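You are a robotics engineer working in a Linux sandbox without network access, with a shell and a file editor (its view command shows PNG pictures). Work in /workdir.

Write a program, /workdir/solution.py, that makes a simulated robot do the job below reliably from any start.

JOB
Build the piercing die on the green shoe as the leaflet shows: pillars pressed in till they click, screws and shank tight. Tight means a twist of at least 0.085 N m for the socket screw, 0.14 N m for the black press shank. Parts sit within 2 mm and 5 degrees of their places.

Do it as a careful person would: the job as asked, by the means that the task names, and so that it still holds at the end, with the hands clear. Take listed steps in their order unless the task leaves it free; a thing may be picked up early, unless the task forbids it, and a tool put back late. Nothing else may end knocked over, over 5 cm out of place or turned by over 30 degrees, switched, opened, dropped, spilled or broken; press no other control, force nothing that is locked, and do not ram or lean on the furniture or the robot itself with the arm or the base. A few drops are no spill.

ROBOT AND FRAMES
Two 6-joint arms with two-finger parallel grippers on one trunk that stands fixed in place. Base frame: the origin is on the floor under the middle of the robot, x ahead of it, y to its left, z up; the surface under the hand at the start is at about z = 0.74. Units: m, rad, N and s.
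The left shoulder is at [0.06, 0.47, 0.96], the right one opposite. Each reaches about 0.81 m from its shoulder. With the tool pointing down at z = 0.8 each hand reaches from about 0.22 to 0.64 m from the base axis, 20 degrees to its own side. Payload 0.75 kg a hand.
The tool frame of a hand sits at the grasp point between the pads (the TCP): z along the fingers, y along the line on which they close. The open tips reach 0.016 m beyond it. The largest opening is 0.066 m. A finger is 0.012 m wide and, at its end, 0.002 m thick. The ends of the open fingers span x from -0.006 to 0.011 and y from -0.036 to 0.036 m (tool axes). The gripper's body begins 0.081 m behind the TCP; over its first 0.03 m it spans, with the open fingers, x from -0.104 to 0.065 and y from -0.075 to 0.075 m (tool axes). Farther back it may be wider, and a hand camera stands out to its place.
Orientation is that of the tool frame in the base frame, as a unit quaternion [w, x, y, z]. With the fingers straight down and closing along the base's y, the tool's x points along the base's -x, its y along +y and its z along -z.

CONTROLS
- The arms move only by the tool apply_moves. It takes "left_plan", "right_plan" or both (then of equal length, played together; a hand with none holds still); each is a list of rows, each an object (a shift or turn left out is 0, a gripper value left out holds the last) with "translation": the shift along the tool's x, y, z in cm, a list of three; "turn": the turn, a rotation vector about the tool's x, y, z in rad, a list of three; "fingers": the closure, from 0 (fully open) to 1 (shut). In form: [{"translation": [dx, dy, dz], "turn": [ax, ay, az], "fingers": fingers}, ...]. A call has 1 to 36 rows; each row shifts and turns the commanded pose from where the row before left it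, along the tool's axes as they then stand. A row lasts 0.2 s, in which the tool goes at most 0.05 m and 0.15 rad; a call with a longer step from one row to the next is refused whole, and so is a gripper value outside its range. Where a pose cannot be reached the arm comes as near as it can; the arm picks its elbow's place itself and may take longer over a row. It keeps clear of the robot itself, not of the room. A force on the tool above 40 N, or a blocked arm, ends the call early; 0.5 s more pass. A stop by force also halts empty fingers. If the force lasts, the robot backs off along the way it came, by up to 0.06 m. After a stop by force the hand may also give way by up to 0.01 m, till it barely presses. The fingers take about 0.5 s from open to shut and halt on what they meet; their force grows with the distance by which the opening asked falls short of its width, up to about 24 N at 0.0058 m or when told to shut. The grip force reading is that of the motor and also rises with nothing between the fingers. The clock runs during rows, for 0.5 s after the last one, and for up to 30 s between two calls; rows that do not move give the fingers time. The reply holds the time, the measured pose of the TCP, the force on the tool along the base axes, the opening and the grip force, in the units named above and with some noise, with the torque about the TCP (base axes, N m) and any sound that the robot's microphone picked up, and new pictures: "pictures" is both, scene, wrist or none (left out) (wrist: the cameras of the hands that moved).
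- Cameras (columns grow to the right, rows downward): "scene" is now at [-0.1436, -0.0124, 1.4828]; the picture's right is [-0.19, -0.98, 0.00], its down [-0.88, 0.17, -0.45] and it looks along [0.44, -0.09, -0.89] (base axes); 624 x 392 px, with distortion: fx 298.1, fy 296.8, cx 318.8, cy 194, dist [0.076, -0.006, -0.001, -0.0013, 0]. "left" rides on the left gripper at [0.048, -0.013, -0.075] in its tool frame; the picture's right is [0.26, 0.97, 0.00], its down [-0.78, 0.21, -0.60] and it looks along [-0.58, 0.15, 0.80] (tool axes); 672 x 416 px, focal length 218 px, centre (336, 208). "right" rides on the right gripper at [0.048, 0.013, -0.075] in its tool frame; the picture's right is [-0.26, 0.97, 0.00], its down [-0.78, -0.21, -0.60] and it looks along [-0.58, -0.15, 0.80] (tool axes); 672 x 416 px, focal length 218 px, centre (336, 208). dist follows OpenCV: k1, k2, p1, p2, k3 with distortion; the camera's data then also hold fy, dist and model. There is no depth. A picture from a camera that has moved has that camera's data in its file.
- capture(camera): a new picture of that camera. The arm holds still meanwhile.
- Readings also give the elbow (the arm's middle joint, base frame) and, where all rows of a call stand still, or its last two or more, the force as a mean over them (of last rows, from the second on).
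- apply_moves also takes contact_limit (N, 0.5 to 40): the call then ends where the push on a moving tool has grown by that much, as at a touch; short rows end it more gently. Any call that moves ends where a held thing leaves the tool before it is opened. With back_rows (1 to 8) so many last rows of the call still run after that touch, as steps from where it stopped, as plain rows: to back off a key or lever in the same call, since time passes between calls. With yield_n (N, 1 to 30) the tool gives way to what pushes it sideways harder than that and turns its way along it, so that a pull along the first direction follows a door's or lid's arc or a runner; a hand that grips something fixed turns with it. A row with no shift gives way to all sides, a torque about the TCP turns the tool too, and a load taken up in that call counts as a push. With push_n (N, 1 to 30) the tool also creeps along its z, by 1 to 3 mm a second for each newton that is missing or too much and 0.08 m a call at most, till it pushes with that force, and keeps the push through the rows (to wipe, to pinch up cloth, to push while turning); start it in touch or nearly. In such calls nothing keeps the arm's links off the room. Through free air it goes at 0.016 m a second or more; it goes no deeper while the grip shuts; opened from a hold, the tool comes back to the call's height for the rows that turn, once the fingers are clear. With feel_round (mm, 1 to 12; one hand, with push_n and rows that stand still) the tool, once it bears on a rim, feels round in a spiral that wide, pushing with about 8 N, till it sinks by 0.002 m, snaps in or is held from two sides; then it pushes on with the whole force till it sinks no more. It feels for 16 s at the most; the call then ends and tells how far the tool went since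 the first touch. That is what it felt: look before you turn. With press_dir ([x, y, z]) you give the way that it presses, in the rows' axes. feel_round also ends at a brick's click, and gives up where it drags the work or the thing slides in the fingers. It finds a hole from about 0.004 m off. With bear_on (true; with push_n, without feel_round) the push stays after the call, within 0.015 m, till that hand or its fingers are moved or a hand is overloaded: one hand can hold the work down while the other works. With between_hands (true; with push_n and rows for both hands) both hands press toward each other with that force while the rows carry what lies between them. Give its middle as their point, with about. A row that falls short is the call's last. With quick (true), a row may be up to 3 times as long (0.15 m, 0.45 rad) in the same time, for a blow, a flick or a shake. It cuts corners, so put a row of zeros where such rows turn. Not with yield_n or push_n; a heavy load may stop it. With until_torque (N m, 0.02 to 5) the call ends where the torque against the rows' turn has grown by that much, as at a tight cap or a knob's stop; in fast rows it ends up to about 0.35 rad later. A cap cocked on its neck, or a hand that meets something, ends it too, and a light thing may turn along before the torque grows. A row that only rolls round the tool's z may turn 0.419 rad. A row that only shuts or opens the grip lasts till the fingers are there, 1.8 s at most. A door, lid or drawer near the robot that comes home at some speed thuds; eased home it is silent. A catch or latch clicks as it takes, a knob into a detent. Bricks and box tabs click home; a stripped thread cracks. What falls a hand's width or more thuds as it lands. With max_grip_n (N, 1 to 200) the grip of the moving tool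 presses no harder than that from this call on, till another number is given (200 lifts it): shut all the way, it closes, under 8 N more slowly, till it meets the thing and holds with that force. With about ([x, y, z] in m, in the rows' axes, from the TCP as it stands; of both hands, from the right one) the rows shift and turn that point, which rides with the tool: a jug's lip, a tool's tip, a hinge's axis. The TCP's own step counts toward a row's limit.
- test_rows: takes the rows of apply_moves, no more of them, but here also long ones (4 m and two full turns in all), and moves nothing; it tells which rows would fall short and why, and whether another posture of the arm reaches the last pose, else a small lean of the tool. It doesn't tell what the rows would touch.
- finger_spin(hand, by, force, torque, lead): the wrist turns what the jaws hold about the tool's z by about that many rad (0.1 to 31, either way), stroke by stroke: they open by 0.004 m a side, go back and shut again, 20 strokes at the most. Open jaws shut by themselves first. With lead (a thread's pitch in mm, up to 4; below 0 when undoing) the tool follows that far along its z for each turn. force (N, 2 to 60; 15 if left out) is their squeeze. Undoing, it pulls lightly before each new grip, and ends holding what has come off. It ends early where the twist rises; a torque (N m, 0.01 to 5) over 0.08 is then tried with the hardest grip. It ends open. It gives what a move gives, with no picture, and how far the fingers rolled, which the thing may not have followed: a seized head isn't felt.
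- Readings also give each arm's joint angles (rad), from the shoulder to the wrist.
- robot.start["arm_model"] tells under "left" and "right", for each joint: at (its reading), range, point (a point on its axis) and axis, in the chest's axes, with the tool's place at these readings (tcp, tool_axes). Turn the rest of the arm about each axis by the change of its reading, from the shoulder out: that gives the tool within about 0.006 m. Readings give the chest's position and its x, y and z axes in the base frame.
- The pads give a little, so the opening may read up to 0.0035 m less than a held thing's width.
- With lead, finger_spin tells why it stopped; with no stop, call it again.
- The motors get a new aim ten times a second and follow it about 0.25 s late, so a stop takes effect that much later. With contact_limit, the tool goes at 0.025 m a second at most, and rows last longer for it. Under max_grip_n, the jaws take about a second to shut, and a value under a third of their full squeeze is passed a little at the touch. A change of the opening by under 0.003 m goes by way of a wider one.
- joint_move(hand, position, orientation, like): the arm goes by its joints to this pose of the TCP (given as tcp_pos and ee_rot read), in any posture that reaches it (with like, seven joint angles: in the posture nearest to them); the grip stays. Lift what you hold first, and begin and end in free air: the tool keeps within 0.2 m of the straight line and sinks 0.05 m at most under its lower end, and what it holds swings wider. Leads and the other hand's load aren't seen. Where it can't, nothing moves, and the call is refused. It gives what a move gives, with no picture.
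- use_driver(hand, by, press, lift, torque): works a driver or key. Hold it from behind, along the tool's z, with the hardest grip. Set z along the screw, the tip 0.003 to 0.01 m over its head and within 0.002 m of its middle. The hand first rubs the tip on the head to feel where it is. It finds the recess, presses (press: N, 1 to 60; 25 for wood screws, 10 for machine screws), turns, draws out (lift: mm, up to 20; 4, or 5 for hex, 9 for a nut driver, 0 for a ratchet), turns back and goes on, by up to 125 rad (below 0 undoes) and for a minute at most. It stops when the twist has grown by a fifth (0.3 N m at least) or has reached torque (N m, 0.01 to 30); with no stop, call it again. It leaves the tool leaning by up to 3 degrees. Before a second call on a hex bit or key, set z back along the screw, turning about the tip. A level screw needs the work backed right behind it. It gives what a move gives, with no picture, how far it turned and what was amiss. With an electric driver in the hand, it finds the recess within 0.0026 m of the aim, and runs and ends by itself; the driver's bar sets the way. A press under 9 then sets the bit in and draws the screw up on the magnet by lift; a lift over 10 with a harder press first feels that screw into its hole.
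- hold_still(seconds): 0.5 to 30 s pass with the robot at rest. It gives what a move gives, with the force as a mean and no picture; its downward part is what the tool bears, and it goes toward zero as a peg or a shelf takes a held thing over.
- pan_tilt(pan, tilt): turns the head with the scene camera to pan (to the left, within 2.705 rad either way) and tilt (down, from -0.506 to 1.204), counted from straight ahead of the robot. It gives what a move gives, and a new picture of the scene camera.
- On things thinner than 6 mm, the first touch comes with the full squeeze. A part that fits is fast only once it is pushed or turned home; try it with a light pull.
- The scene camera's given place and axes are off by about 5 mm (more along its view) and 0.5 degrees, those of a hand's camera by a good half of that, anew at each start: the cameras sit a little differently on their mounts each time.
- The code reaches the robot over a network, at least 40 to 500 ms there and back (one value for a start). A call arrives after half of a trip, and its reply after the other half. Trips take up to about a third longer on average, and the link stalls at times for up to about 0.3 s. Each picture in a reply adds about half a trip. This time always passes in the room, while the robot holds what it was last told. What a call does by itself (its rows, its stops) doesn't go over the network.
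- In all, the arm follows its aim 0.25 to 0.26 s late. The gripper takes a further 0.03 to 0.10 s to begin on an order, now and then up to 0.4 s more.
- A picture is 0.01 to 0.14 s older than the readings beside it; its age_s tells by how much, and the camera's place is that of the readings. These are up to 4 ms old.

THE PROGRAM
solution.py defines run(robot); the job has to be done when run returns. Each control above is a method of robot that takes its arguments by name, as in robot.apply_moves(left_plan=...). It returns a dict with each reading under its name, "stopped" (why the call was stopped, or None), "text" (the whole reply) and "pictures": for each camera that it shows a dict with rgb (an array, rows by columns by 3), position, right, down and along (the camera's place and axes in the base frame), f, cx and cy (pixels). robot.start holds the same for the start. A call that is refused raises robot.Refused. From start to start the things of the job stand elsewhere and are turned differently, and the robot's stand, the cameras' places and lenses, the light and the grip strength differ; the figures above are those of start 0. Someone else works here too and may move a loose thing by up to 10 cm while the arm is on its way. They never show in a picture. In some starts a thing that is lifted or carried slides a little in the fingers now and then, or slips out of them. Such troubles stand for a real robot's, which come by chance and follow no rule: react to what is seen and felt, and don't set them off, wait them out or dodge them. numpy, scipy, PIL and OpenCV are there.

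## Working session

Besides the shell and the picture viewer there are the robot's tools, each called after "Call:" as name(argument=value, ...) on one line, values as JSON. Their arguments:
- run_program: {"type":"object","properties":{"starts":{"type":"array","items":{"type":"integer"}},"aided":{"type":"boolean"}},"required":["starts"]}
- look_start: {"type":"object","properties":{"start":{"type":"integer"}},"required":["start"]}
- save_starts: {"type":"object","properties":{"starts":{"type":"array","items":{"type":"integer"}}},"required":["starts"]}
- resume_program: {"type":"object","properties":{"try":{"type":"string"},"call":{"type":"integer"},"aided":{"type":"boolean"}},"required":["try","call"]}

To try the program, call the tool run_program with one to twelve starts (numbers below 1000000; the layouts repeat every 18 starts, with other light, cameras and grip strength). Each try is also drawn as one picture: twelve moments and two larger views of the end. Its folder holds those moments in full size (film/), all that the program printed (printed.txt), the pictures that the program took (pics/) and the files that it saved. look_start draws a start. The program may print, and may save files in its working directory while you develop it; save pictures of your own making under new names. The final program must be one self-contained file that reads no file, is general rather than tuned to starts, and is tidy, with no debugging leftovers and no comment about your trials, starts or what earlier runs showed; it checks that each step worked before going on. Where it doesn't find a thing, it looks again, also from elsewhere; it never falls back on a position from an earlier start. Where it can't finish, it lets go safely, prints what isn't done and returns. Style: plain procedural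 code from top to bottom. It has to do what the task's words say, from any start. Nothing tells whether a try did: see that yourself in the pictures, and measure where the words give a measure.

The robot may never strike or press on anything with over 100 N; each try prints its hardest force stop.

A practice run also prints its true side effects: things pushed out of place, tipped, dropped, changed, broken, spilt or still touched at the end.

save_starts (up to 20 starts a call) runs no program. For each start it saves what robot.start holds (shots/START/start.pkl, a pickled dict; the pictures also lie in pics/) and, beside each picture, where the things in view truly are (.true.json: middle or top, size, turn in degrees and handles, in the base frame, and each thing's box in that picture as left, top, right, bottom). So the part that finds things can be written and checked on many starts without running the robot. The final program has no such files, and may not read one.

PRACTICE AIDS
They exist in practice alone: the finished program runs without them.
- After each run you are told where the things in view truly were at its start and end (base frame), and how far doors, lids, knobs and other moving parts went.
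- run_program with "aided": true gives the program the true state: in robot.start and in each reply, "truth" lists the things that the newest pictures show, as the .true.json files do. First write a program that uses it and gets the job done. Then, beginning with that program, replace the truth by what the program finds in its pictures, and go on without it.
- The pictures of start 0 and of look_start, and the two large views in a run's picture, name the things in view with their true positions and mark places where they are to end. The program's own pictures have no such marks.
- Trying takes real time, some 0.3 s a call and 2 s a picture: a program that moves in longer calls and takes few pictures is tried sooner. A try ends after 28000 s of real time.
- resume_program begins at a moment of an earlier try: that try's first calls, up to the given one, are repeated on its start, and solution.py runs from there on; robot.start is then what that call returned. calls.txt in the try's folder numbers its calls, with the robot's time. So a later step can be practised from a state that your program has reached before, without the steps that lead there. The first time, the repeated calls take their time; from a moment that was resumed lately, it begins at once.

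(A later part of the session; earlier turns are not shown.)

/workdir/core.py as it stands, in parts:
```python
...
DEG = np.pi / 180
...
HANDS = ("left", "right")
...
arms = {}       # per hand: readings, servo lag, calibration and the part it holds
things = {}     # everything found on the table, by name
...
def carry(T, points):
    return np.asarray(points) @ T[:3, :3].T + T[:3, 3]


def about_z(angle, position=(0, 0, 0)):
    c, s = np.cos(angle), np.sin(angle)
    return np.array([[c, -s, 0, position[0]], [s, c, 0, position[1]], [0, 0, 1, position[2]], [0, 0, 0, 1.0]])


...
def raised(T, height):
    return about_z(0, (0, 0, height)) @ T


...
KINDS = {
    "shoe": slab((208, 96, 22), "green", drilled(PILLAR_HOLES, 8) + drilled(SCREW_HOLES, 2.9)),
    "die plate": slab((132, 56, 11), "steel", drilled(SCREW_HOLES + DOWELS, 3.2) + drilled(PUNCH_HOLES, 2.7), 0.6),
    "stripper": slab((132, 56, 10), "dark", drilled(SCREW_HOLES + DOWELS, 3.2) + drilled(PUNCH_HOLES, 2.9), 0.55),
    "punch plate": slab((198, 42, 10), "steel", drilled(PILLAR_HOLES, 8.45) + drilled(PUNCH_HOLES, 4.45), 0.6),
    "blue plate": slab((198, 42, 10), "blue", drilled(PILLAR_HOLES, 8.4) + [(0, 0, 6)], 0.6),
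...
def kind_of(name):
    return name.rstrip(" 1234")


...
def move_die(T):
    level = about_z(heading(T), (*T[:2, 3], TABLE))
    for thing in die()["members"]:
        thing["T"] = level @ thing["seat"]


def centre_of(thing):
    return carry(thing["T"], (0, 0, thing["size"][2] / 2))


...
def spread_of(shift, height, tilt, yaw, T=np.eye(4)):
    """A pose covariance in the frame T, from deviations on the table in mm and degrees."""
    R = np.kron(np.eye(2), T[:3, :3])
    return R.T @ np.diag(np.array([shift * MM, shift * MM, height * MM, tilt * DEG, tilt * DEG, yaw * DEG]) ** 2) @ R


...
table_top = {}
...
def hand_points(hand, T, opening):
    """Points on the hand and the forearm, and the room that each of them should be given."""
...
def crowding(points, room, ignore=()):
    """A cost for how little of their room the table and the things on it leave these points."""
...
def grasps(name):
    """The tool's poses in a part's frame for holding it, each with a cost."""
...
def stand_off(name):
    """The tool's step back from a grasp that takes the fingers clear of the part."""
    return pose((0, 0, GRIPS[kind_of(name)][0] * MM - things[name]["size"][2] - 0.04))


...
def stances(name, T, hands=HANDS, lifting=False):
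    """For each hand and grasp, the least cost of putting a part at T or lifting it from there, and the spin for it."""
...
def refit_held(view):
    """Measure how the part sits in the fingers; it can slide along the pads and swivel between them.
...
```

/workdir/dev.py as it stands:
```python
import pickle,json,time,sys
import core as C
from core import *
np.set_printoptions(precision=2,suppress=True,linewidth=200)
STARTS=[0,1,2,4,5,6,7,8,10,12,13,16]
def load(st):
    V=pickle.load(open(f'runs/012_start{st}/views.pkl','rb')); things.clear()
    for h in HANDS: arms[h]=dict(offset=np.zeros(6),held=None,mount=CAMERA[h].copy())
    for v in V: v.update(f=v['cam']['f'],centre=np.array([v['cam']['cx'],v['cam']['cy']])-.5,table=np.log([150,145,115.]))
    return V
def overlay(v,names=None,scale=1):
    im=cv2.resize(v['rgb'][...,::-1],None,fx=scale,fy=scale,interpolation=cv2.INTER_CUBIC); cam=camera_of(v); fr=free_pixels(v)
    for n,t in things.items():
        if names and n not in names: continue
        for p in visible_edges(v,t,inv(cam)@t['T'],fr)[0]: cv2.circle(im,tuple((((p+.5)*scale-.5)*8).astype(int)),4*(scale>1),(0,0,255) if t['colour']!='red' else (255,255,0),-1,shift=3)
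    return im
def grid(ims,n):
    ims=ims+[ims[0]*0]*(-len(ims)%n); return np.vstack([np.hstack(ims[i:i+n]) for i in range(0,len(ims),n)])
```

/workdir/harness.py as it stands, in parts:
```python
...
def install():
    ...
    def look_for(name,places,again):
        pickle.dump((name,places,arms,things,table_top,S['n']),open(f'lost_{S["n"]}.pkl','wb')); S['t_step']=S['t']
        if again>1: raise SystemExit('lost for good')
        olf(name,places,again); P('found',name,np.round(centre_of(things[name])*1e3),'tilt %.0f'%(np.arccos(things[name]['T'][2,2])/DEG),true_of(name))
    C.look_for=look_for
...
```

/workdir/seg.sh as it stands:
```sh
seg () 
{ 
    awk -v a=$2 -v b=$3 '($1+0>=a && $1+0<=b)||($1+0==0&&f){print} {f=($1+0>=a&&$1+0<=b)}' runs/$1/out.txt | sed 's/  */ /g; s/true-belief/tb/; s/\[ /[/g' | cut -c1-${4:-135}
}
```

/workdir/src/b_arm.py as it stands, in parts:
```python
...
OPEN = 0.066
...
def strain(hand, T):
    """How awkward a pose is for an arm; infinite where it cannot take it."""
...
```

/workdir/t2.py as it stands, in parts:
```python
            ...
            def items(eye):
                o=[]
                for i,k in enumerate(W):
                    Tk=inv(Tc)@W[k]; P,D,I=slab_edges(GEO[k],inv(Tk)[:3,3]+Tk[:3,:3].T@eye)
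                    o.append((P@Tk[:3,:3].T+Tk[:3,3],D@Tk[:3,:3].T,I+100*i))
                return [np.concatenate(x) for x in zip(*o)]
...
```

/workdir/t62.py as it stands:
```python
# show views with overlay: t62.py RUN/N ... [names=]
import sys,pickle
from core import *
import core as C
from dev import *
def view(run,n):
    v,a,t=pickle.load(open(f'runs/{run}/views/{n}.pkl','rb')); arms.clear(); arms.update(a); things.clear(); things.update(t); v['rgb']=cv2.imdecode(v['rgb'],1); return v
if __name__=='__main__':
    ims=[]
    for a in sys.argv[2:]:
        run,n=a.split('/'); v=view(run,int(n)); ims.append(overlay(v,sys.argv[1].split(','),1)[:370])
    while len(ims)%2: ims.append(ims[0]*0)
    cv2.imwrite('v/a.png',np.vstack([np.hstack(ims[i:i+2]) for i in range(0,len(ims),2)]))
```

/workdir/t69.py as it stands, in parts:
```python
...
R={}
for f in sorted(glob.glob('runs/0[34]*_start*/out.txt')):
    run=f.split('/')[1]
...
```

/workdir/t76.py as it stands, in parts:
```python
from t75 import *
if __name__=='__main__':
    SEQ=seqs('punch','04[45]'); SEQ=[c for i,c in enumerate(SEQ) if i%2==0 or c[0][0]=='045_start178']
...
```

```bash
cd /workdir && . seg.sh; seg 045_start179 60 110 128 | sed 's/ tz.*o/ o/' | tail -50; ls runs/045_start179 runs/045_start179/film | head -50 | tr '\n' ' '
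```

```text
 66 225 fit die s0.82 n354 [-0.9 -1.5 -2.3] tb [-1.6 -0.9 11. ] z
 66 225 fit die s0.92 n318 [0.7 3.4 0.2] tb [-2.3 -4.3 11. ] z
 66 225 == STATE step 0 die plate
 66 225 bring die plate [0. 0. 22.] 0.0 None
 66 225 pick_up die plate left c2.9 lean 25
 71 243 fit die plate s0.89 n285 [0.4 -0.5 1. 0.2 0.1 0.1] tb [-0.2 -3. -1.5] z[0.76, 0.771] tilt 0 yaw -68.0
 71 243 = settle 2.5
 73 247 draw_out left [280.2 143.9 761. ]
 74 248 = move [-177.8 -72.2 41. ] tilt 0.7 F[-1. -0. -13.] o56.2
 75 249 held die plate 0.84 [-0.3 -0.4 -0.2 0.8 -0.1 0. ] tb [-0.9 -3. -0.8] z[0.779, 0.792] tilt 1 yaw -68.0
 75 249 set_down left [0. 0. 22.] True
 79 261 fit die s0.86 n74 s0.88 n74 s0.88 n74 [0. 0. 0.] tb [-2.3 -4.3 11. ] z
 82 265 held die plate 0.84 [-0.1 0.1 0.1 0.1 0.1 -0. ] tb [-2.2 -3.4 -1.9] z[0.805, 0.817] tilt 1 yaw 88.0
 82 265 fit die s0.72 n26 s0.70 n23 s0.00 n0 [0. 0. 0.] tb [-2.3 -4.3 11. ] z
 82 265 feed left [350.3 -37.7 762. ] 21.5
 85 269 = trim [1.3 0.2 45. ] tilt 0.3 F[2. -2. -2.] o56.2
 86 270 = dip 4.5 [1. -0.7 43.2] tilt 0.2 F[-7. 10. 0.] o56.2
 87 274 = stir 2.0 2.5 [0.8 -0.9 38.5] tilt 0.3 F[-5. 5. -4.] o56.2
 88 276 = dip 4.0 [1. -1. 36.5] tilt 0.2 F[-2. 3. 0.] o56.2
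 89 277 = move [1.5 -1.1 25. ] tilt 0.4 F[3. -2. -1.] o56.2
 90 278 = move [1.8 -1. 23.9] tilt 0.6 F[-0. 3. 5.] o56.2
 91 283 = stir 2.0 4.0 [2.1 -0.9 23.6] tilt 0.7 F[1. 2. 8.] o56.2
 92 284 = move [2. -1. 23.4] tilt 0.5 F[-5. 10. 5.] o56.2
 93 290 = stir 3.0 5.5 [2. -0.8 22.8] tilt 0.6 F[-3. 7. 6.] o56.2
 94 291 = move [2.5 -0.6 22.7] tilt 0.7 F[2. 1. 6.] o56.2
 94 291 = feed 0.7
 98 296 fit die s0.84 n248 [-0.9 -2.7 -0.3] tb [-1.3 -1.6 11. ] z
 98 296 fit die plate s0.93 n277 [-0.1 1.1 1.6 -0.7 -0.4 -0.2] tb [-1.3 -2.7 -2.1] z[0.762, 0.773] tilt 0 yaw 88.0
 98 296 = off_seat 1.6
 98 296 = off_seat 1.6
 98 296 == STATE step 1 stripper
 98 296 bring stripper [0. 0. 33.] 0.0 None
 98 296 pick_up stripper left c1.8 lean -15
 101 302 fit stripper s0.86 n272 [0.1 -0.9 -0.6 -0.1 0.1 -0.1] tb [-0.5 -2.8 0.6] z[0.76, 0.77] tilt 0 yaw -68.0
 101 302 = settle 2.0
 104 307 draw_out left [372.5 181.8 759.4]
 105 308 = move [-221.3 20.3 41. ] tilt 0.5 F[0. 0. -12.] o55.6
 106 309 held stripper 0.82 [0.4 -0.7 -0.4 -0.3 0. 0. ] tb [-1.3 -3.3 0.9] z[0.782, 0.794] tilt 1 yaw -68.0
 106 309 set_down left [0. 0. 33.] True
 107 314 # apply_moves stopped in row 21 (left hand): the held thing left the tool; the commanded pose is now the measured one [
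stripper slipped out of the fingers
 107 314 look_for stripper 0
 107 314 survey 0
runs/045_start179: calls.pkl calls.txt film film.png lost_107.pkl lost_137.pkl lost_165.pkl lost_193.pkl lost_221.pkl lost_249.pkl lost_277.pkl lost_305.pkl out.txt pics printed.txt solution.py state_333.pkl state_44.pkl state_66.pkl state_98.pkl views  runs/045_start179/film: 00_0s.png 01_45s.png 02_95s.png 03_162s.png 04_231s.png 05_322s.png 06_403s.png 07_564s.png 08_788s.png 09_978s.png 10_1145s.png 11_1299s.png 
```

```bash
cd /workdir && python - <<'EOF'
from t62 import *
ims=[]
for n in (113,116,117,119):
    try: v=view('045_start179',n); ims.append(v['rgb'][:370,:,::-1])
    except Exception as e: print(n,e)
cv2.imwrite('v/a.png',grid(ims,2))
EOF
grep -h "slipped" runs/04[0-5]_start*/out.txt runs/040_start*/printed.txt 2>/dev/null | sed 's/ [0-9] / /' | sort | uniq -c; ls -d runs/04[0-5]_start* | wc -l
```

```text
      1 blue plate slipped out of the fingers
      5 die plate slipped out of the fingers
      4 punch plate slipped out of the fingers
      2 punch slipped out of the fingers
      4 spring slipped out of the fingers
      3 stripper slipped out of the fingers
61
```

View /workdir/v/a.png

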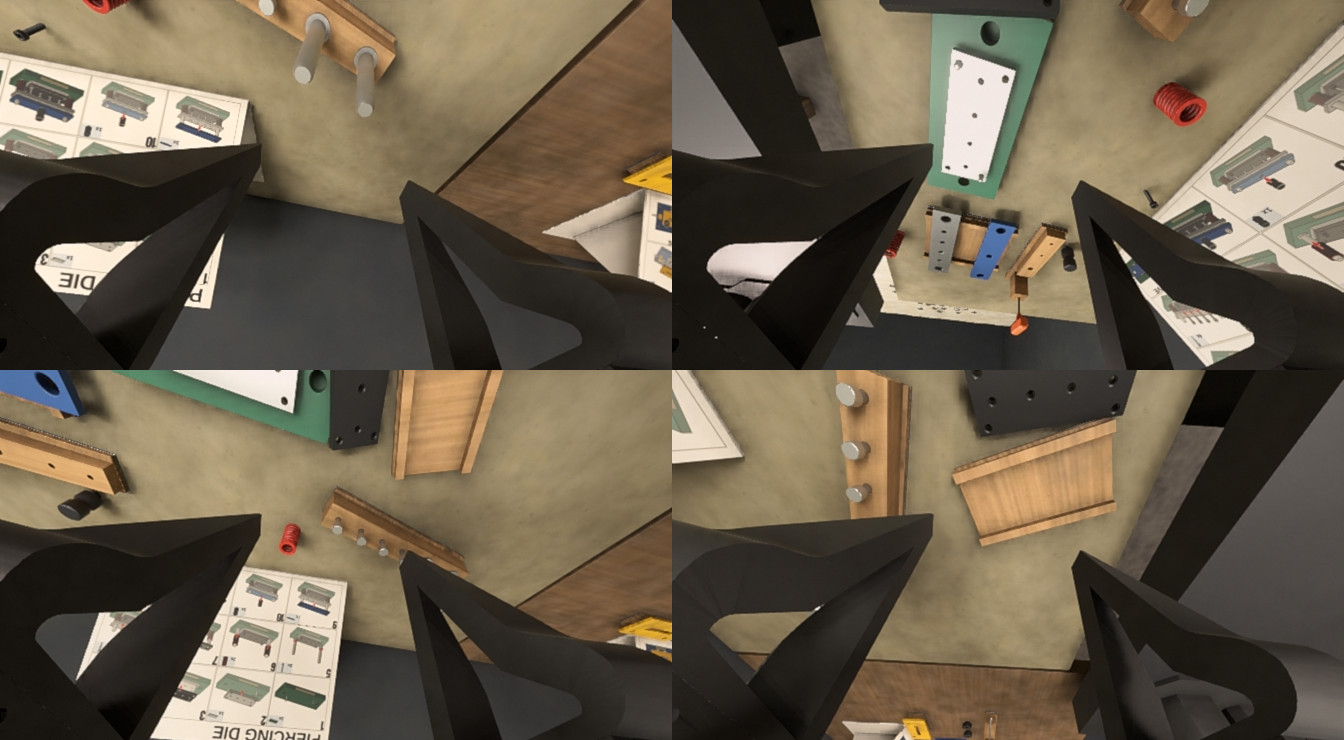

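```bash
cd /workdir && cat > t77.py <<'EOF'
from dev import *
name,places,a,t,tt,n=pickle.load(open('runs/045_start179/lost_137.pkl','rb')); arms.update(a); things.update(t); table_top.update(tt)
T=things[name]['T']; print(T)
for hand in HANDS:
  for k,(g,c) in enumerate(grasps(name)):
    for spin in (0,np.pi):
        G=T@about_z(spin)@g; s=strain(hand,G)
        if s<30 and k%2==0:
            pts=hand_points(hand,G,OPEN); who={n:round(crowding(*pts,[m for m in things if m!=n])-crowding(*pts,list(things))) for n in things if n!=name}
            print(hand,k,round(spin),'strain %.1f %.1f %.1f'%(s,strain(hand,G@stand_off(name)),strain(hand,raised(G,.03))),'table %.0f'%crowding(*pts,list(things)),{k:v for k,v in who.items() if v})
EOF
python t77.py; grep -n "def strain" -A22 src/b_arm.py; grep -n "def follow" -A62 src/b_arm.py
```

```text
[[-0.98  0.21 -0.08  0.33]
 [-0.22 -0.85  0.47  0.08]
 [ 0.03  0.48  0.88  0.76]
 [ 0.    0.    0.    1.  ]]
left 0 3 strain 0.7 0.5 0.5 table 10 {'short rest': 132}
left 2 0 strain 10.3 6.2 5.6 table 7 {'short rest': 132}
left 2 3 strain 2.6 1.6 1.7 table 11 {'short rest': 132}
left 4 0 strain 3.6 2.5 2.5 table 11 {'short rest': 132}
left 4 3 strain 9.1 5.3 4.9 table 7 {'short rest': 132}
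left 8 3 strain 15.1 10.9 10.8 table 6 {'base': 1, 'short rest': 132}
left 10 3 strain 0.7 0.5 0.5 table 1 {'short rest': 132}
left 12 0 strain 10.1 6.0 5.5 table 0 {'short rest': 132}
left 12 3 strain 2.5 1.5 1.6 table 1 {'short rest': 132}
left 14 0 strain 3.5 2.4 2.5 table 1 {'short rest': 132}
left 14 3 strain 8.9 5.2 4.8 table 0 {'short rest': 132}
left 18 3 strain 15.1 10.7 10.7 table 0 {'short rest': 132}
left 20 3 strain 0.6 0.4 0.5 table 0 {'short rest': 132}
left 22 0 strain 9.9 5.9 5.4 table 0 {'short rest': 132}
left 22 3 strain 2.5 1.5 1.6 table 0 {'short rest': 132}
left 24 0 strain 3.5 2.4 2.5 table 0 {'short rest': 132}
left 24 3 strain 8.7 5.1 4.7 table 0 {'short rest': 132}
left 28 3 strain 15.0 10.6 10.6 table 0 {'short rest': 132}
51:def strain(hand, T):
52-    """How awkward a pose is for an arm; infinite where it cannot take it."""
53-    far = np.linalg.norm(wrist_of(hand, T))
54-    if far > REACH:
55-        return np.inf
56-    q = inverse(hand, T)
57-    if (q < JOINT_LOW).any() or (q > JOINT_HIGH).any():
58-        return np.inf
59-    beyond = np.maximum([(far - 0.55) / 0.03, (q[1] - 1.1) / 0.08, (0.7 - q[4]) / 0.25], 0)
60-    return beyond @ beyond + 0.3 * (q[3] / min(q[4], 1)) ** 2 + 0.1 * q[5] ** 2
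61-
62-
63-def tool_now(hand):
64-    return forward(hand, arms[hand]["q"] + arms[hand]["offset"])[0]
65-
66-
67-def take_readings(reply):
68-    """Keep a reply's readings; the fine TCP reading sharpens the coarse joint angles."""
69-    for hand in HANDS:
70-        q = np.delete(reply[hand + "_joint angles"], 2)
71-        T, J = forward(hand, q)
72-        J = J[:3]
73-        q += J.T @ np.linalg.solve(J @ J.T + 0.004 * np.eye(3), reply[hand + "_tcp_pos"] - T[:3, 3])
123:def follow(paths, relax=False, touching=False, rub=0.0, fingers=None, **options):
124-    """Move one or both arms along paths of joint readings. Returns the last reply."""
125-    plans, ends = {}, {}
126-    for hand, path in paths.items():
127-        commands, run, lag = commands_for(hand, path, relax, rub)
128-        poses = [forward(hand, q)[0] for q in [arms[hand]["q"] + arms[hand]["lag"]] + commands]
129-        plans[hand] = [row for A, B in zip(poses, poses[1:]) for row in rows_between(A, B)]
130-        ends[hand] = commands[-1], run, lag
131-        if fingers is not None:
132-            plans[hand].insert(0, {"fingers": float(np.clip(1 - fingers / OPEN, 0, 1))})
133-    count = max(len(plan) for plan in plans.values())
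134-    before = {hand: arms[hand]["q"] + arms[hand]["lag"] for hand in HANDS}
135-    for first in range(0, count, 36):
136-        rows = {hand + "_plan": (plan + [{}] * count)[first:min(first + 36, count)] for hand, plan in plans.items()}
137-        reply = link["robot"].apply_moves(**rows, **options)
138-        reply["cut"] = bool(reply["stopped"]) or "out of reach" in reply["text"]
139-        if reply["cut"]:
140-            break
141-    take_readings(reply)
142-    for hand, arm in arms.items():
143-        heard = re.findall(r"\b(snap|click|pop)", reply["text"])
144-        if heard and arm["held"] and kind_of(arm["held"]) == "pillar":
145-            things[arm["held"]]["clicked"] = heard[-1] != "pop"
146-        if hand not in paths:
147-            arm["lag"] = before[hand] - arm["q"]
148-        elif reply["cut"]:
149-            arm["lag"] = friction_band(hand, arm["q"])[0]
150-        else:
151-            command, run, lag = ends[hand]
152-            arm["lag"] = command - arm["q"]
153-            if not touching:
154-                arm["lag"] += np.clip(abs(run) / 0.05, 0, 0.8) * np.clip(lag - arm["lag"], -0.015, 0.015)
155-    for arm in arms.values():
156-        if arm["held"] and arm["opening"] < 0.003:
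157-            name, arm["held"] = arm["held"], None
158-            raise Missing(name + " slipped out of the fingers")
159-    return reply
160-
161-
162-def paced(postures, pace=1.0):
163-    """Rows along a line of postures that start and end gently, so that no joint falls behind the others."""
164-    way = np.r_[0, np.cumsum((abs(np.diff(postures, axis=0)) / PACE).max(1) + 1e-9)] / pace
165-    count = max(1, int(np.ceil(way[-1] + 3 if way[-1] > 4 else 4 * np.sqrt(way[-1]) - 1)))
166-    steps = np.minimum(np.minimum(np.arange(count) + 1, count - np.arange(count)), 4)
167-    at = np.cumsum(steps) / steps.sum() * way[-1]
168-    return list(np.transpose([np.interp(at, way, joint) for joint in np.transpose(postures)]))
169-
170-
171-def straight(hand, A, B, pace=1.0):
172-    """Joint readings along the straight line from tool pose A to tool pose B."""
173-    d = twist(inv(A) @ B)
174-    return paced([inverse(hand, A @ nudge(d * share)) for share in np.linspace(0, 1, 9)], pace)
175-
176-
177-def move(hand, T, pace=0.6, **options):
178-    return follow({hand: straight(hand, tool_now(hand), T, pace)}, **options)
179-
180-
181-def reset_command(hand, T):
182-    """Go to T by the joints, after which the arm's command is known exactly. Returns whether the robot did so."""
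183-    q = inverse(hand, T)
184-    q += friction_band(hand, q)[0]
185-    command = forward(hand, q)[0]
```

```bash
cd /workdir && for d in runs/03[4-9]_start* runs/04[0-5]_start*; do f=$d/out.txt; [ -f $f ] || f=$d/printed.txt; if ! grep -q "die is built" $f; then echo "$(basename $d) $(grep -c DROP $f) | $(grep -E "^[a-zA-Z]" $f | grep -v "^Traceback" | cut -c1-48 | uniq | tail -3 | tr '\n' '|')"; fi; done | cut -c1-175
```

```text
034_start55 0 | no hand can get at punch 2|not seen: punch 2|SystemExit: lost for good|
034_start75 1 | die plate slipped out of the fingers|not seen: die plate|SystemExit: lost for good|
034_start77 3 | screw 1 did not come between the fingers|no hand can get at screw 1|Stopped: screw 1 could not be put in its place. |
034_start79 7 | punch plate slipped out of the fingers|not seen: punch plate|SystemExit: lost for good|
034_start81 3 | spring 1 slipped out of the fingers|no hand can get at spring 1|Stopped: spring 1 could not be put in its place.|
034_start82 1 | spring 1 slipped out of the fingers|no hand can get at spring 1|Stopped: spring 1 could not be put in its place.|
034_start85 0 | stripper slipped out of the fingers|not seen: stripper|SystemExit: lost for good|
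035_start100 3 | not seen: punch plate|no hand can get at punch plate|Stopped: punch plate could not be put in its pla|
035_start101 3 | punch plate slipped out of the fingers|not seen: punch plate|SystemExit: lost for good|
035_start104 4 | blue plate slipped out of the fingers|no hand can get at blue plate|Stopped: blue plate could not be put in its plac|
035_start105 2 | stripper slipped out of the fingers|stripper does not go in|SystemExit: step too long|
035_start90 3 | punch plate slipped out of the fingers|punch plate does not go in|SystemExit: step too long|
035_start94 1 | the way of the right arm is blocked|die plate does not go in|SystemExit: step too long|
035_start97 4 | shank is no longer where it was|no hand can get at shank|Stopped: shank could not be put in its place. No|
035_start99 2 | stripper slipped out of the fingers|stripper did not come between the fingers|SystemExit: step too long|
038_start122 0 | SystemExit: step too long|
039_start122 0 | 
040_start127 0 | screw 2 is not seen where it was put|not seen: screw 2|Stopped: screw 2 could not be put in its place. |
040_start141 0 | not seen: shank|Stopped: not everything was found. Not done: die|
040_start142 0 | Stopped: spring 1 could not be put in its place.|
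041_start145 0 | the leaflet was not seen|Stopped: not everything was found. Not done: die|
041_start160 0 | spring 2 slipped out of the fingers|not seen: spring 2|SystemExit: lost for good|
041_start161 0 | screw 1 does not get tight|not seen: screw 1|SystemExit: lost for good|
041_start163 0 | the leaflet was not seen|Stopped: not everything was found. Not done: die|
042_start161 0 | 
043_start152 0 | shank is not seen where it was put|not seen: shank|SystemExit: lost for good|
043_start153 0 | shank is not seen where it was put|the way of the right arm is blocked|SystemExit: lost for good|
043_start157 0 | not seen: shank|Stopped: not everything was found. Not done: die|
043_start160 0 | the way of the left arm is blocked|stripper does not go in|SystemExit: step too long|
044_start173 0 | shank is not seen where it was put|no hand can get at shank|Stopped: shank could not be put in its place. No|
045_start177 0 | spring 2 is no longer where it was|shank is not seen where it was put|SystemExit: step too long|
045_start178 0 | punch 4 does not go in|SystemExit: step too long|
045_start179 0 | stripper slipped out of the fingers|no hand can get at stripper|Stopped: stripper could not be put in its place.|
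```

```bash
cd /workdir && cat > t78.py <<'EOF'
"""states in which no hand could get at a part"""
import glob,re,os
from dev import *
def cases():
    for f in sorted(glob.glob('runs/0[34]*_start*/out.txt')):
        L=open(f).read().split('\n')
        for i,l in enumerate(L):
            if l.startswith('no hand can get'):
                m=re.match(r'\s*(\d+).*look_for',L[i+1]); g=f[:-7]+f'lost_{m.group(1)}.pkl' if m else ''
                if os.path.exists(g): yield g
                break
def load_case(g):
    name,places,a,t,tt,n=pickle.load(open(g,'rb')); arms.update(a); things.clear(); things.update(t); table_top.update(tt)
    for k in things: things[k].update(KINDS[kind_of(k)])
    return name
def draw(name,extra=()):
    im=np.full((400,400,3),255,np.uint8); c=centre_of(things[name])
    px=lambda P:(200-(np.asarray(P)[...,[1,0]]-c[[1,0]])*800).astype(np.int32)
    cv2.polylines(im,[px(table_top['rim'])],True,(0,120,120))
    for k,t in things.items(): cv2.polylines(im,[cv2.convexHull(px(carry(t['T'],t['hull'])))],True,(0,0,255) if k==name else (90,90,90))
    for P in extra: cv2.polylines(im,[px(P)],False,(255,0,0),2)
    return im
if __name__=='__main__':
    ims=[]
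    for g in cases():
        name=load_case(g); T=things[name]['T']; s=stances(name,T,lifting=True)
        print(g,name,np.round(centre_of(things[name])*1e3),'tilt %.0f'%(np.arccos(T[2,2])/DEG),len(s),min([v[0] for v in s.values()],default=None))
        im=draw(name); cv2.putText(im,g[5:17]+' '+name,(5,15),0,.5,0); ims.append(im)
    cv2.imwrite('v/a.png',grid(ims,4))
EOF
python t78.py
```

```text
runs/034_start55/lost_518.pkl punch 2 [547. 260. 745.] tilt 85 0 None
runs/034_start77/lost_393.pkl screw 1 [579. 272. 744.] tilt 86 0 None
runs/034_start81/lost_488.pkl spring 1 [ 549. -235.  753.] tilt 90 0 None
runs/034_start82/lost_423.pkl spring 1 [ 576. -111.  753.] tilt 90 2 15.319058301564867
runs/035_start100/lost_754.pkl punch plate [727.  45. 761.] tilt 32 0 None
runs/035_start104/lost_872.pkl blue plate [416. -46. 756.] tilt 37 0 None
runs/035_start97/lost_921.pkl shank [576. -40. 752.] tilt 90 0 None
runs/037_start116/lost_590.pkl punch 1 [354. 122. 799.] tilt 1 0 None
runs/044_start173/lost_632.pkl shank [414.  33. 752.] tilt 90 0 None
runs/045_start179/lost_137.pkl stripper [330.  80. 759.] tilt 29 0 None
```

View /workdir/v/a.png

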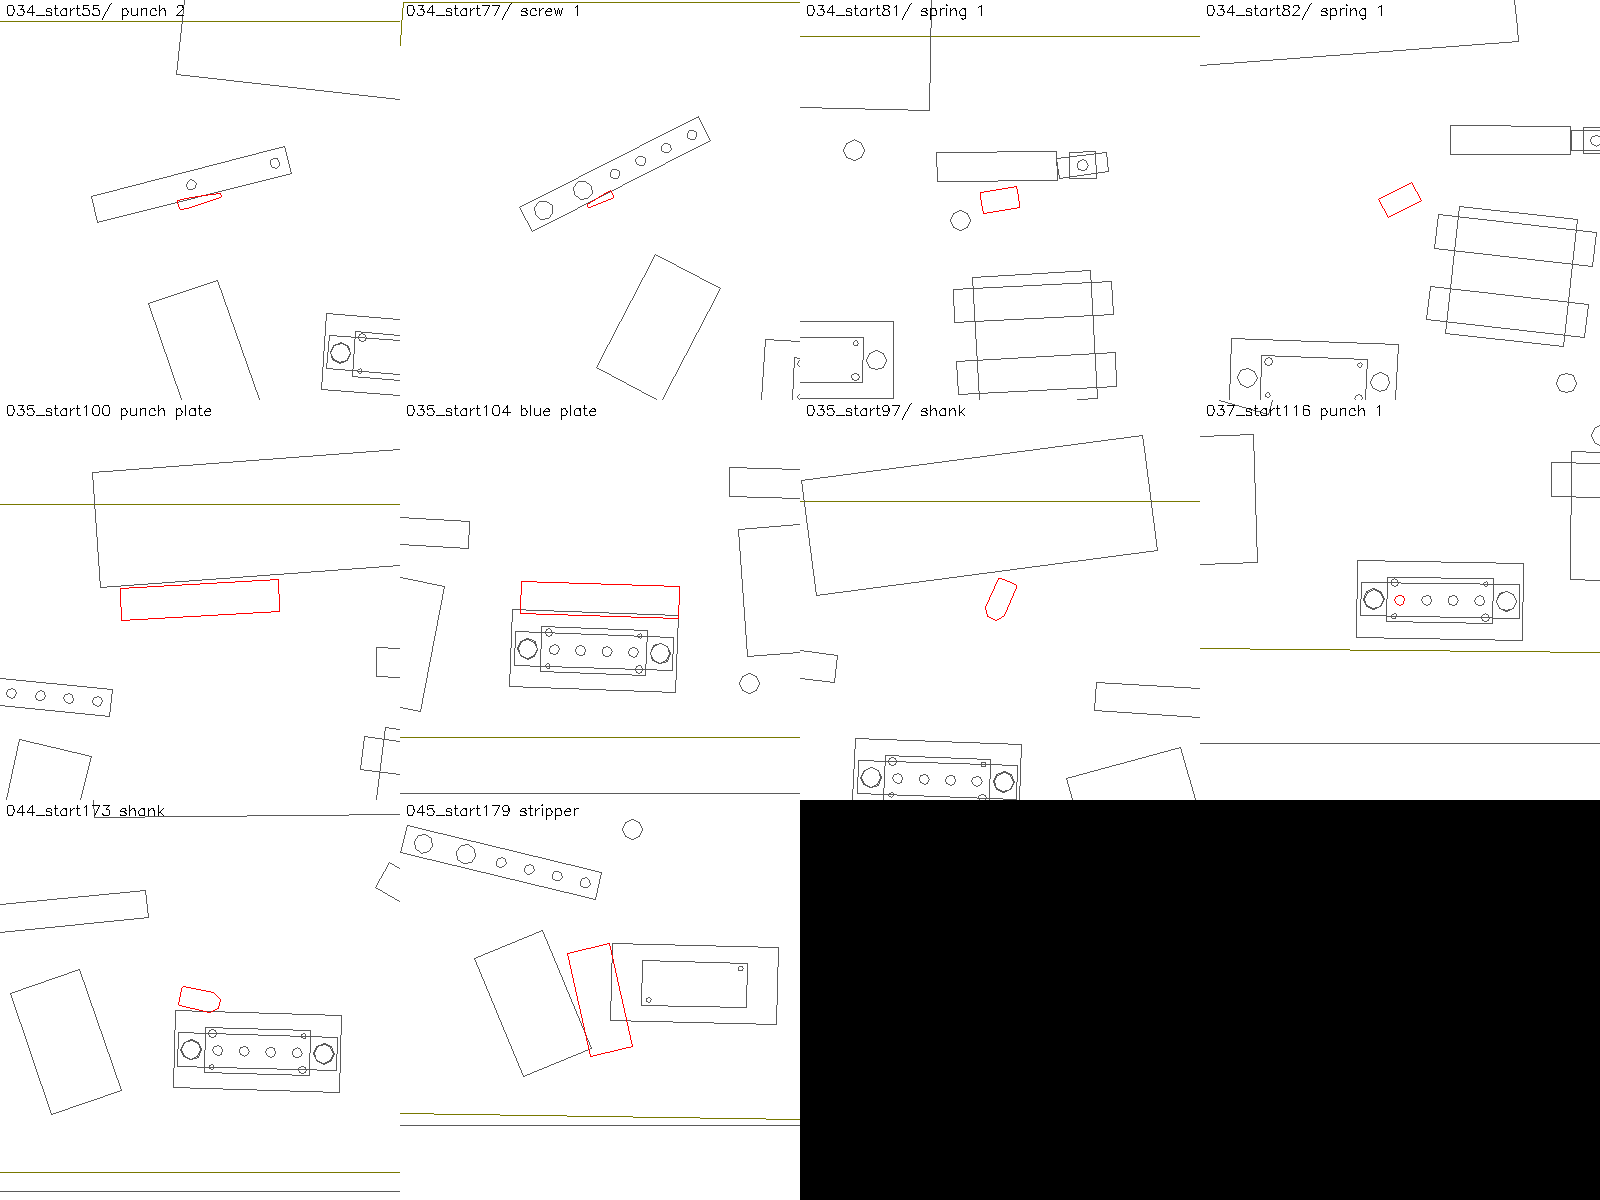

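```bash
cd /workdir && . seg.sh; grep STATE runs/045_start171/out.txt | head -4; seg 045_start171 90 180 125 | sed 's/ tz.*o/ o/; s/apply_moves stopped in//' | cut -c1-118 | tail -n +2 | head -90
```

```text
  30  114  == STATE mapped
  94  264  == STATE step 0 die plate
 344  882  == STATE step 1 stripper
 387  975  == STATE step 2 screw
 94 264 fit die s0.91 n314 [-0.4 3.2 0.2] tb [-1.3 -2.1 11. ] z
 94 264 == STATE step 0 die plate
 94 264 bring die plate [0. 0. 22.] 0.0 None
 94 264 pick_up die plate left c1.2 lean 5
 99 277 fit die plate s0.92 n264 [-0. -0.6 0.2 -0.1 -0.3 -0.2] tb [0.1 -0.4 -0.7] z[0.76, 0.771] tilt 0 yaw -67.0
 99 277 = settle 2.6
 103 284 draw_out left [337.9 198.4 760.2]
 104 286 = move [-192.2 -9.7 38.8] tilt 0.7 F[-1. -0. -15.] o55.6
 105 287 held die plate 0.87 [0.1 -0.1 -0.6 -0.4 -0.1 -0.1] tb [-0.5 -0.7 0.2] z[0.779, 0.791] tilt 1 yaw -67.0
 105 287 set_down left [0. 0. 22.] True
 108 293 fit die s0.95 n94 s0.95 n94 s0.95 n94 [0. 0. 0.] tb [-1.3 -2.1 11. ] z
 111 298 held die plate 0.86 [0.1 -0.1 0. 0.3 -0. 0.1] tb [-1.8 -1.2 0.1] z[0.804, 0.817] tilt 1 yaw -90.0
 111 298 fit die s0.94 n39 s0.92 n111 [10.8 -0. 0.2] tb [-12.1 -2. 11. 
 111 298 feed left [360.1 5. 762. ] 21.5
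 114 302 = trim [-0.2 1.5 47.5] tilt 0.6 F[-11. 17. -3.] o55.6
 115 303 = dip 7.0 [-0.4 1.1 45.2] tilt 0.6 F[-7. 11. -1.] o55.6
 116 307 = stir 2.0 2.5 [-2.5 2.4 42.8] tilt 0.9 F[-1. 1. -3.] o55.6
 117 309 = dip 4.0 [-2. 2.5 42.6] tilt 0.7 F[-2. 4. 1.] o55.6
 118 314 = stir 3.0 2.5 [-1.3 -0.6 39.3] tilt 0.9 F[-8. 14. -2.] o55.6
 119 316 = dip 4.0 [0.3 -0.3 39. ] tilt 0.6 F[0. 0. 2.] o55.6
 120 322 = stir 4.0 2.5 [-2. -0.6 34.9] tilt 1.1 F[0. 1. -2.] o55.6
 121 324 = move [-0. 0.2 33.7] tilt 0.5 F[4. -3. 14.] o55.6
 123 333 = stir 5.0 8.5 [-1.3 2. 33.2] tilt 0.4 F[1. 3. 9.] o55.6
 124 334 = move [-0.7 2.2 33.2] tilt 0.3 F[1. 3. 14.] o55.6
 124 334 = feed 11.2
 124 334 draw_out left [360.1 5. 762. ]
 125 336 = move [-6.5 -0.4 38.8] tilt 2.0 F[10. -14. -22.] o55.6
 127 339 = stir 1.0 -5.0 [-3.5 3.3 48.3] tilt 1.0 F[4. -8. -12.] o55.6
 128 340 = move [-0.8 2.2 63.8] tilt 0.2 F[1. -1. -14.] o55.6
 131 345 fit die s0.67 n87 s0.91 n86 s0.91 n86 [0. 0. 0.] tb [-12.1 -2. 11. 
 134 350 held die plate 0.39 0.90 [0.1 -1.2 0.9 0.2 -10.8 0.2] tb [-1.1 -1.4 -0.8] z[0.792, 0.827] tilt 10 yaw -90.0
 137 355 held die plate 0.90 [0. 0.1 -0.2 0.2 0. -0. ] tb [-2.2 -1.5 -0.1] z[0.8, 0.813] tilt 1 yaw -90.0
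 137 355 fit die s0.58 n123 s0.52 n121 s0.55 n115 [10.2 0. -0.1] tb [-22.3 -2.1 11. 
 137 355 feed left [370.3 3.1 762. ] 21.5
 140 359 = trim [4. 1. 47.7] tilt 0.9 F[-11. 18. -4.] o55.6
 141 360 = dip 7.2 [3.9 0.8 44.4] tilt 0.6 F[-14. 22. -2.] o55.6
 142 364 = stir 2.0 2.5 [0.7 1.6 40.1] tilt 0.8 F[-9. 15. -2.] o55.6
 143 366 = dip 4.0 [0.8 1.6 39.3] tilt 0.6 F[-2. 3. 1.] o55.6
 144 372 = stir 3.0 2.5 [0.3 2.4 33.6] tilt 1.0 F[5. -8. 0.] o55.6
 145 373 = move [1.1 2.9 33.8] tilt 0.9 F[-9. 15. 14.] o55.6
 146 380 = stir 4.0 7.0 [0.8 3.7 33.6] tilt 1.2 F[-1. 3. 6.] o55.6
 147 381 = move [1.4 4.1 33.6] tilt 1.1 F[6. -9. 15.] o55.6
 149 390 = stir 5.0 8.5 [2. 6.3 33.3] tilt 1.2 F[4. -6. 5.] o55.6
 150 392 = move [2.1 6.4 33.3] tilt 1.2 F[8. -12. 14.] o55.6
 150 392 = feed 11.3
 150 392 draw_out left [370.3 5.1 762. ]
 151 393 = move [0.5 2.6 46.3] tilt 1.4 F[8. -13. -18.] o55.6
 152 394 #  row 3 (left hand): the force on the tool passed its limit at 40 N (the readings are from af
 152 394 = move [-0. 2.5 46.5] tilt 1.6 F[-10. 16. -4.] o55.6
 154 397 #  row 7 (left hand): the force on the tool passed its limit at 40 N (the readings are from af
 154 397 = stir 1.0 -5.0 [0.9 4.1 47.4] tilt 1.5 F[-3. 4. -3.] o55.6
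 155 398 = move [-4.2 1.6 44.9] tilt 2.2 F[1. -2. -14.] o55.6
 157 401 #  row 5 (left hand): the force on the tool passed its limit at 40 N (the readings are from af
 157 401 = stir 1.0 -5.0 [-4.4 2.1 44.4] tilt 2.2 F[-3. 5. -3.] o55.6
 158 402 = move [0.3 6.5 50.9] tilt 1.4 F[-0. 1. -12.] o55.6
 159 404 = move [-2. 4.8 46.9] tilt 1.7 F[11. -17. -13.] o55.6
 161 407 #  row 8 (left hand): the force on the tool passed its limit at 40 N (the readings are from af
 161 407 = stir 1.0 -5.0 [-0.3 5.3 46.6] tilt 1.4 F[-5. 6. -3.] o55.6
 162 409 = move [-5.1 1.4 39. ] tilt 2.1 F[6. -10. -18.] o55.6
 164 411 #  row 3 (left hand): the force on the tool passed its limit at 40 N (the readings are from af
 164 411 = stir 1.0 -5.0 [-6.8 0. 36.6] tilt 2.5 F[-4. 7. -2.] o55.6
 165 412 = move [-2.2 5.1 47.3] tilt 1.7 F[1. -2. -14.] o55.6
 166 414 = move [-1.8 3.8 48.3] tilt 1.6 F[8. -12. -13.] o55.6
 168 417 #  row 6 (left hand): the force on the tool passed its limit at 40 N (the readings are from af
 168 417 = stir 1.0 -5.0 [-0.4 2.4 48.2] tilt 1.3 F[-5. 10. -3.] o55.6
 169 418 #  row 4 (left hand): the force on the tool passed its limit at 40 N (the readings are from af
 169 418 = move [-5.6 -0.4 39. ] tilt 2.2 F[-2. 4. -3.] o55.6
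 171 421 #  row 8 (left hand): the force on the tool passed its limit at 40 N (the readings are from af
 171 421 = stir 1.0 -5.0 [-5.3 1.6 40.7] tilt 2.2 F[-6. 10. -4.] o55.6
die plate does not come free
 174 426 look_for die plate 0
 174 426 survey 0
```

```bash
cd /workdir && python t62.py "shoe,dowel 1,dowel 2" 045_start171/108 045_start171/111 045_start179/79 045_start179/82; for f in runs/04[45]_start*/out.txt; do awk -v f=$f '/pick_up/{pl=/plate|stripper/; nm=$4} pl&&/set_down/{printf "%s%s:", (nm=="die"?"\n" substr(f,6,12) " ":""), substr(nm,1,3); k=1} k&&/fit die s/{s=$0; sub(/.*fit die /,"",s); sub(/ true.*/,"",s); n=split(s,a," "); d=s; sub(/.*\[/,"[",d); printf "%s/%s ", substr(a[1],3),substr(a[2],2)} /feed/{k=0}' $f; done | cut -c1-200
```

```text
044_start152 die:.98/96 .98/41 str:.95/184 .99/44 pun:.89/140 .99/46 blu:.85/104 .97/40 
044_start153 die:
044_start153 die:.97/94 .93/44 str:.92/188 .93/45 pun:.79/177 .98/39 blu:blu:.81/131 .98/39 
044_start157 die:.81/88 .95/51 str:.88/173 .93/39 pun:.78/210 .97/38 blu:.72/155 .95/51 
044_start160 die:.95/85 .97/38 str:.94/188 .95/38 pun:.79/187 .99/37 blu:.91/130 .99/36 
044_start164 die:.90/100 .82/46 str:.88/185 .84/45 pun:.85/151 .99/44 blu:.86/152 .99/44 
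044_start165 die:.98/100 .90/45 str:.96/188 .86/46 str:.97/189 .86/48 pun:.88/146 .98/40 blu:.72/148 .98/41 
044_start166 die:.79/120 .92/47 str:.87/200 .96/38 pun:.80/248 .93/38 blu:.77/171 .91/37 
044_start167 die:.86/87 .97/40 str:.90/166 .92/39 pun:.80/219 .94/37 blu:.75/163 .99/37 
044_start168 die:.83/73 .87/50 str:.92/170 .90/48 pun:.80/215 .96/36 blu:.75/170 .97/37 
044_start169 die:.95/98 .90/48 str:.86/184 .87/44 pun:.88/138 .97/42 blu:.74/147 .97/43 
044_start172 die:.95/72 .80/40 str:.96/188 .96/42 pun:.81/200 .98/41 blu:.73/154 .91/76 
044_start173 die:.91/82 .95/38 str:.88/174 .86/52 pun:.81/249 .94/37 blu:.78/170 .92/37 
045_start157 die:.80/89 .94/52 str:.87/176 .92/39 pun:.78/216 .97/39 blu:.71/171 .92/71 
045_start170 die:.94/97 .63/44 str:.92/192 .63/45 pun:.86/139 .99/44 blu:.85/109 .97/36 
045_start171 die:.95/94 .94/39 
045_start171 die:.90/86 .95/42 
045_start171 die:.93/92 .95/43 str:.89/185 .95/44 pun:.80/196 .98/35 blu:.85/124 .98/35 
045_start173 die:.91/81 .97/38 str:.88/189 .89/50 pun:.81/252 .94/39 blu:.79/156 .95/38 
045_start174 die:.91/52 .92/45 str:.96/171 .94/37 pun:.79/298 .89/37 blu:.72/155 .96/60 
045_start175 die:.84/93 .86/53 str:.95/172 .93/45 pun:.78/251 .95/55 blu:.77/169 .97/66 
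045_start176 die:.90/84 .93/39 str:.92/148 .92/37 pun:.82/213 .90/34 blu:.78/168 .90/35 
045_start177 die:.87/90 .93/39 str:.96/160 .00/33 pun:.83/211 .95/35 blu:.78/168 .96/35 
045_start178 die:.95/81 .95/43 str:.95/185 .96/43 pun:.83/176 .98/35 
045_start179 die:.86/74 .72/26 str:.74/552 .87/498 
045_start180 die:.92/63 .95/52 str:.95/162 .94/40 str:.93/169 .98/39 pun:.75/184 .98/42 blu:.73/154 .97/39 
045_start181 die:.91/60 .90/52 str:.95/163 .94/40 pun:.81/172 .98/71 blu:.83/146 .98/39 
```

View /workdir/v/a.png

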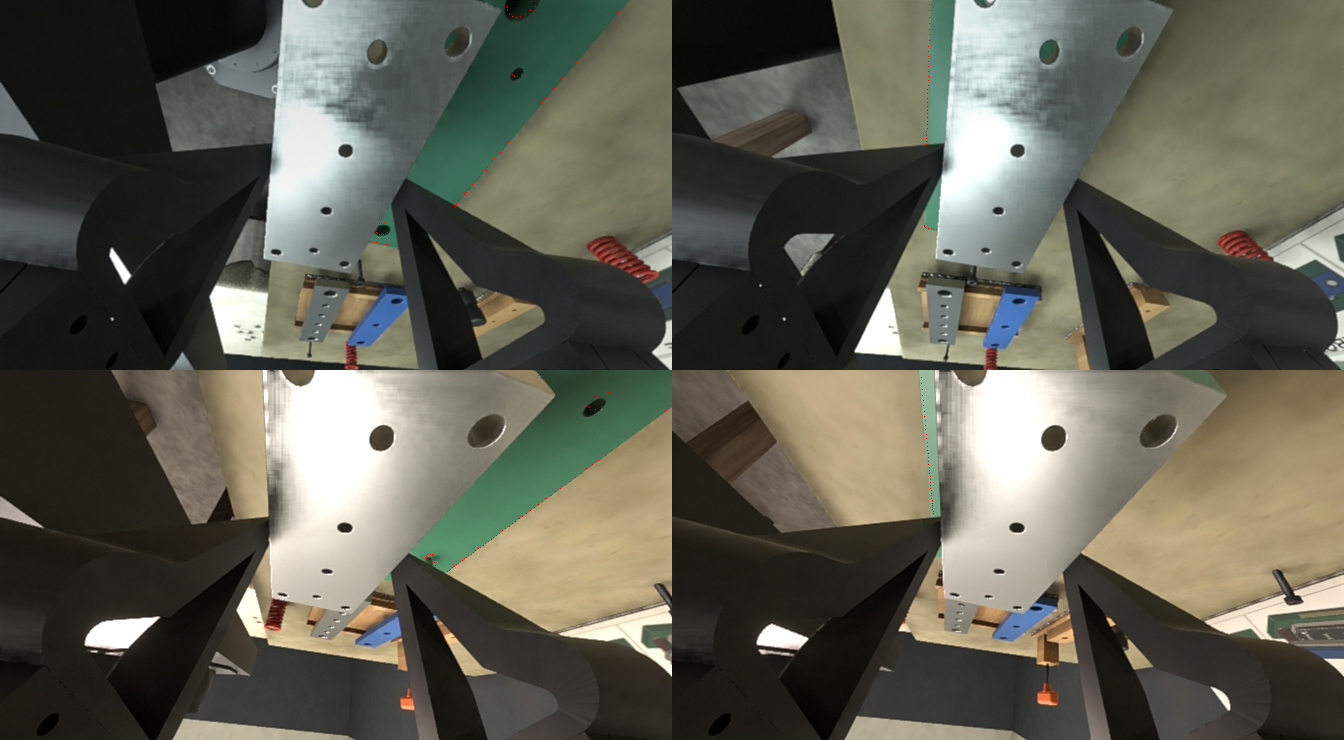

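```bash
cd /workdir && cat > t79.py <<'EOF'
from t43 import *
R={}
for f in sorted(glob.glob('runs/04[45]_start*/out.txt')):
    run=f.split('/')[1]; st=None
    for l in open(f):
        if 'pick_up' in l: name=re.search(r'pick_up (.*) (left|right)',l).group(1)
        if 'set_down' in l: st=[] if 'True' in l and name in PLATES else None
        if st is None: continue
        m=re.search(r'^\s*(\d+).*fit die s.*?\[(.*?)\] true-belief \[(.*?)\]',l)
        if m and not st: st=[int(m.group(1)),np.array(m.group(2).split(),float)[:2]+np.array(m.group(3).split(),float)[:2]]
        m=re.search(r'^\s*(\d+).*held .*true-belief \[(.*?)\]',l)
        if m and st:
            tb=np.array(m.group(2).split(),float)[:2]
            if os.path.exists(f'runs/{run}/views/{st[0]}.pkl') and int(m.group(1))-st[0]<5:
                v=view(run,st[0]); r=fit(v,die(),spread_of(1.5,1.5,.25,.6)); d=(r['T']-things['shoe']['T'])[:2,3]*1e3
                v=view(run,int(m.group(1))); C.refit_held(v); move_die(r['T']); r2=fit(v,die(),spread_of(1,1,.25,.3)); d2=(r2['T']-r['T'])[:2,3]*1e3
                R.setdefault(name,[]).append(np.r_[tb-st[1],tb-st[1]+d,tb-st[1]+d+d2])
            st=None
np.set_printoptions(precision=2)
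for k,E in R.items(): E=np.array(E); print(k,len(E),'mean',E.mean(0),'sd',E.std(0),'max',abs(E).max(0))
EOF
python t79.py
```

```text
die plate 24 mean [ 0.42  0.42  0.17 -0.1   0.09 -0.1 ] sd [0.82 0.83 0.6  0.63 0.6  0.72] max [2.3  2.   1.49 1.26 1.91 1.55]
stripper 21 mean [ 0.23 -0.24  0.36 -0.02  0.18 -0.07] sd [0.88 0.65 0.72 0.55 0.79 0.57] max [2.1  1.5  1.44 1.33 1.98 1.22]
punch plate 22 mean [0.38 0.33 0.28 0.1  0.17 0.09] sd [0.72 0.81 0.49 0.64 0.94 0.66] max [1.5  1.8  1.15 1.53 3.5  1.55]
blue plate 21 mean [ 0.26  0.19  0.32  0.18 -0.02  0.17] sd [0.79 1.02 0.6  0.74 0.88 0.74] max [1.8  2.4  1.6  1.58 2.89 1.56]
```

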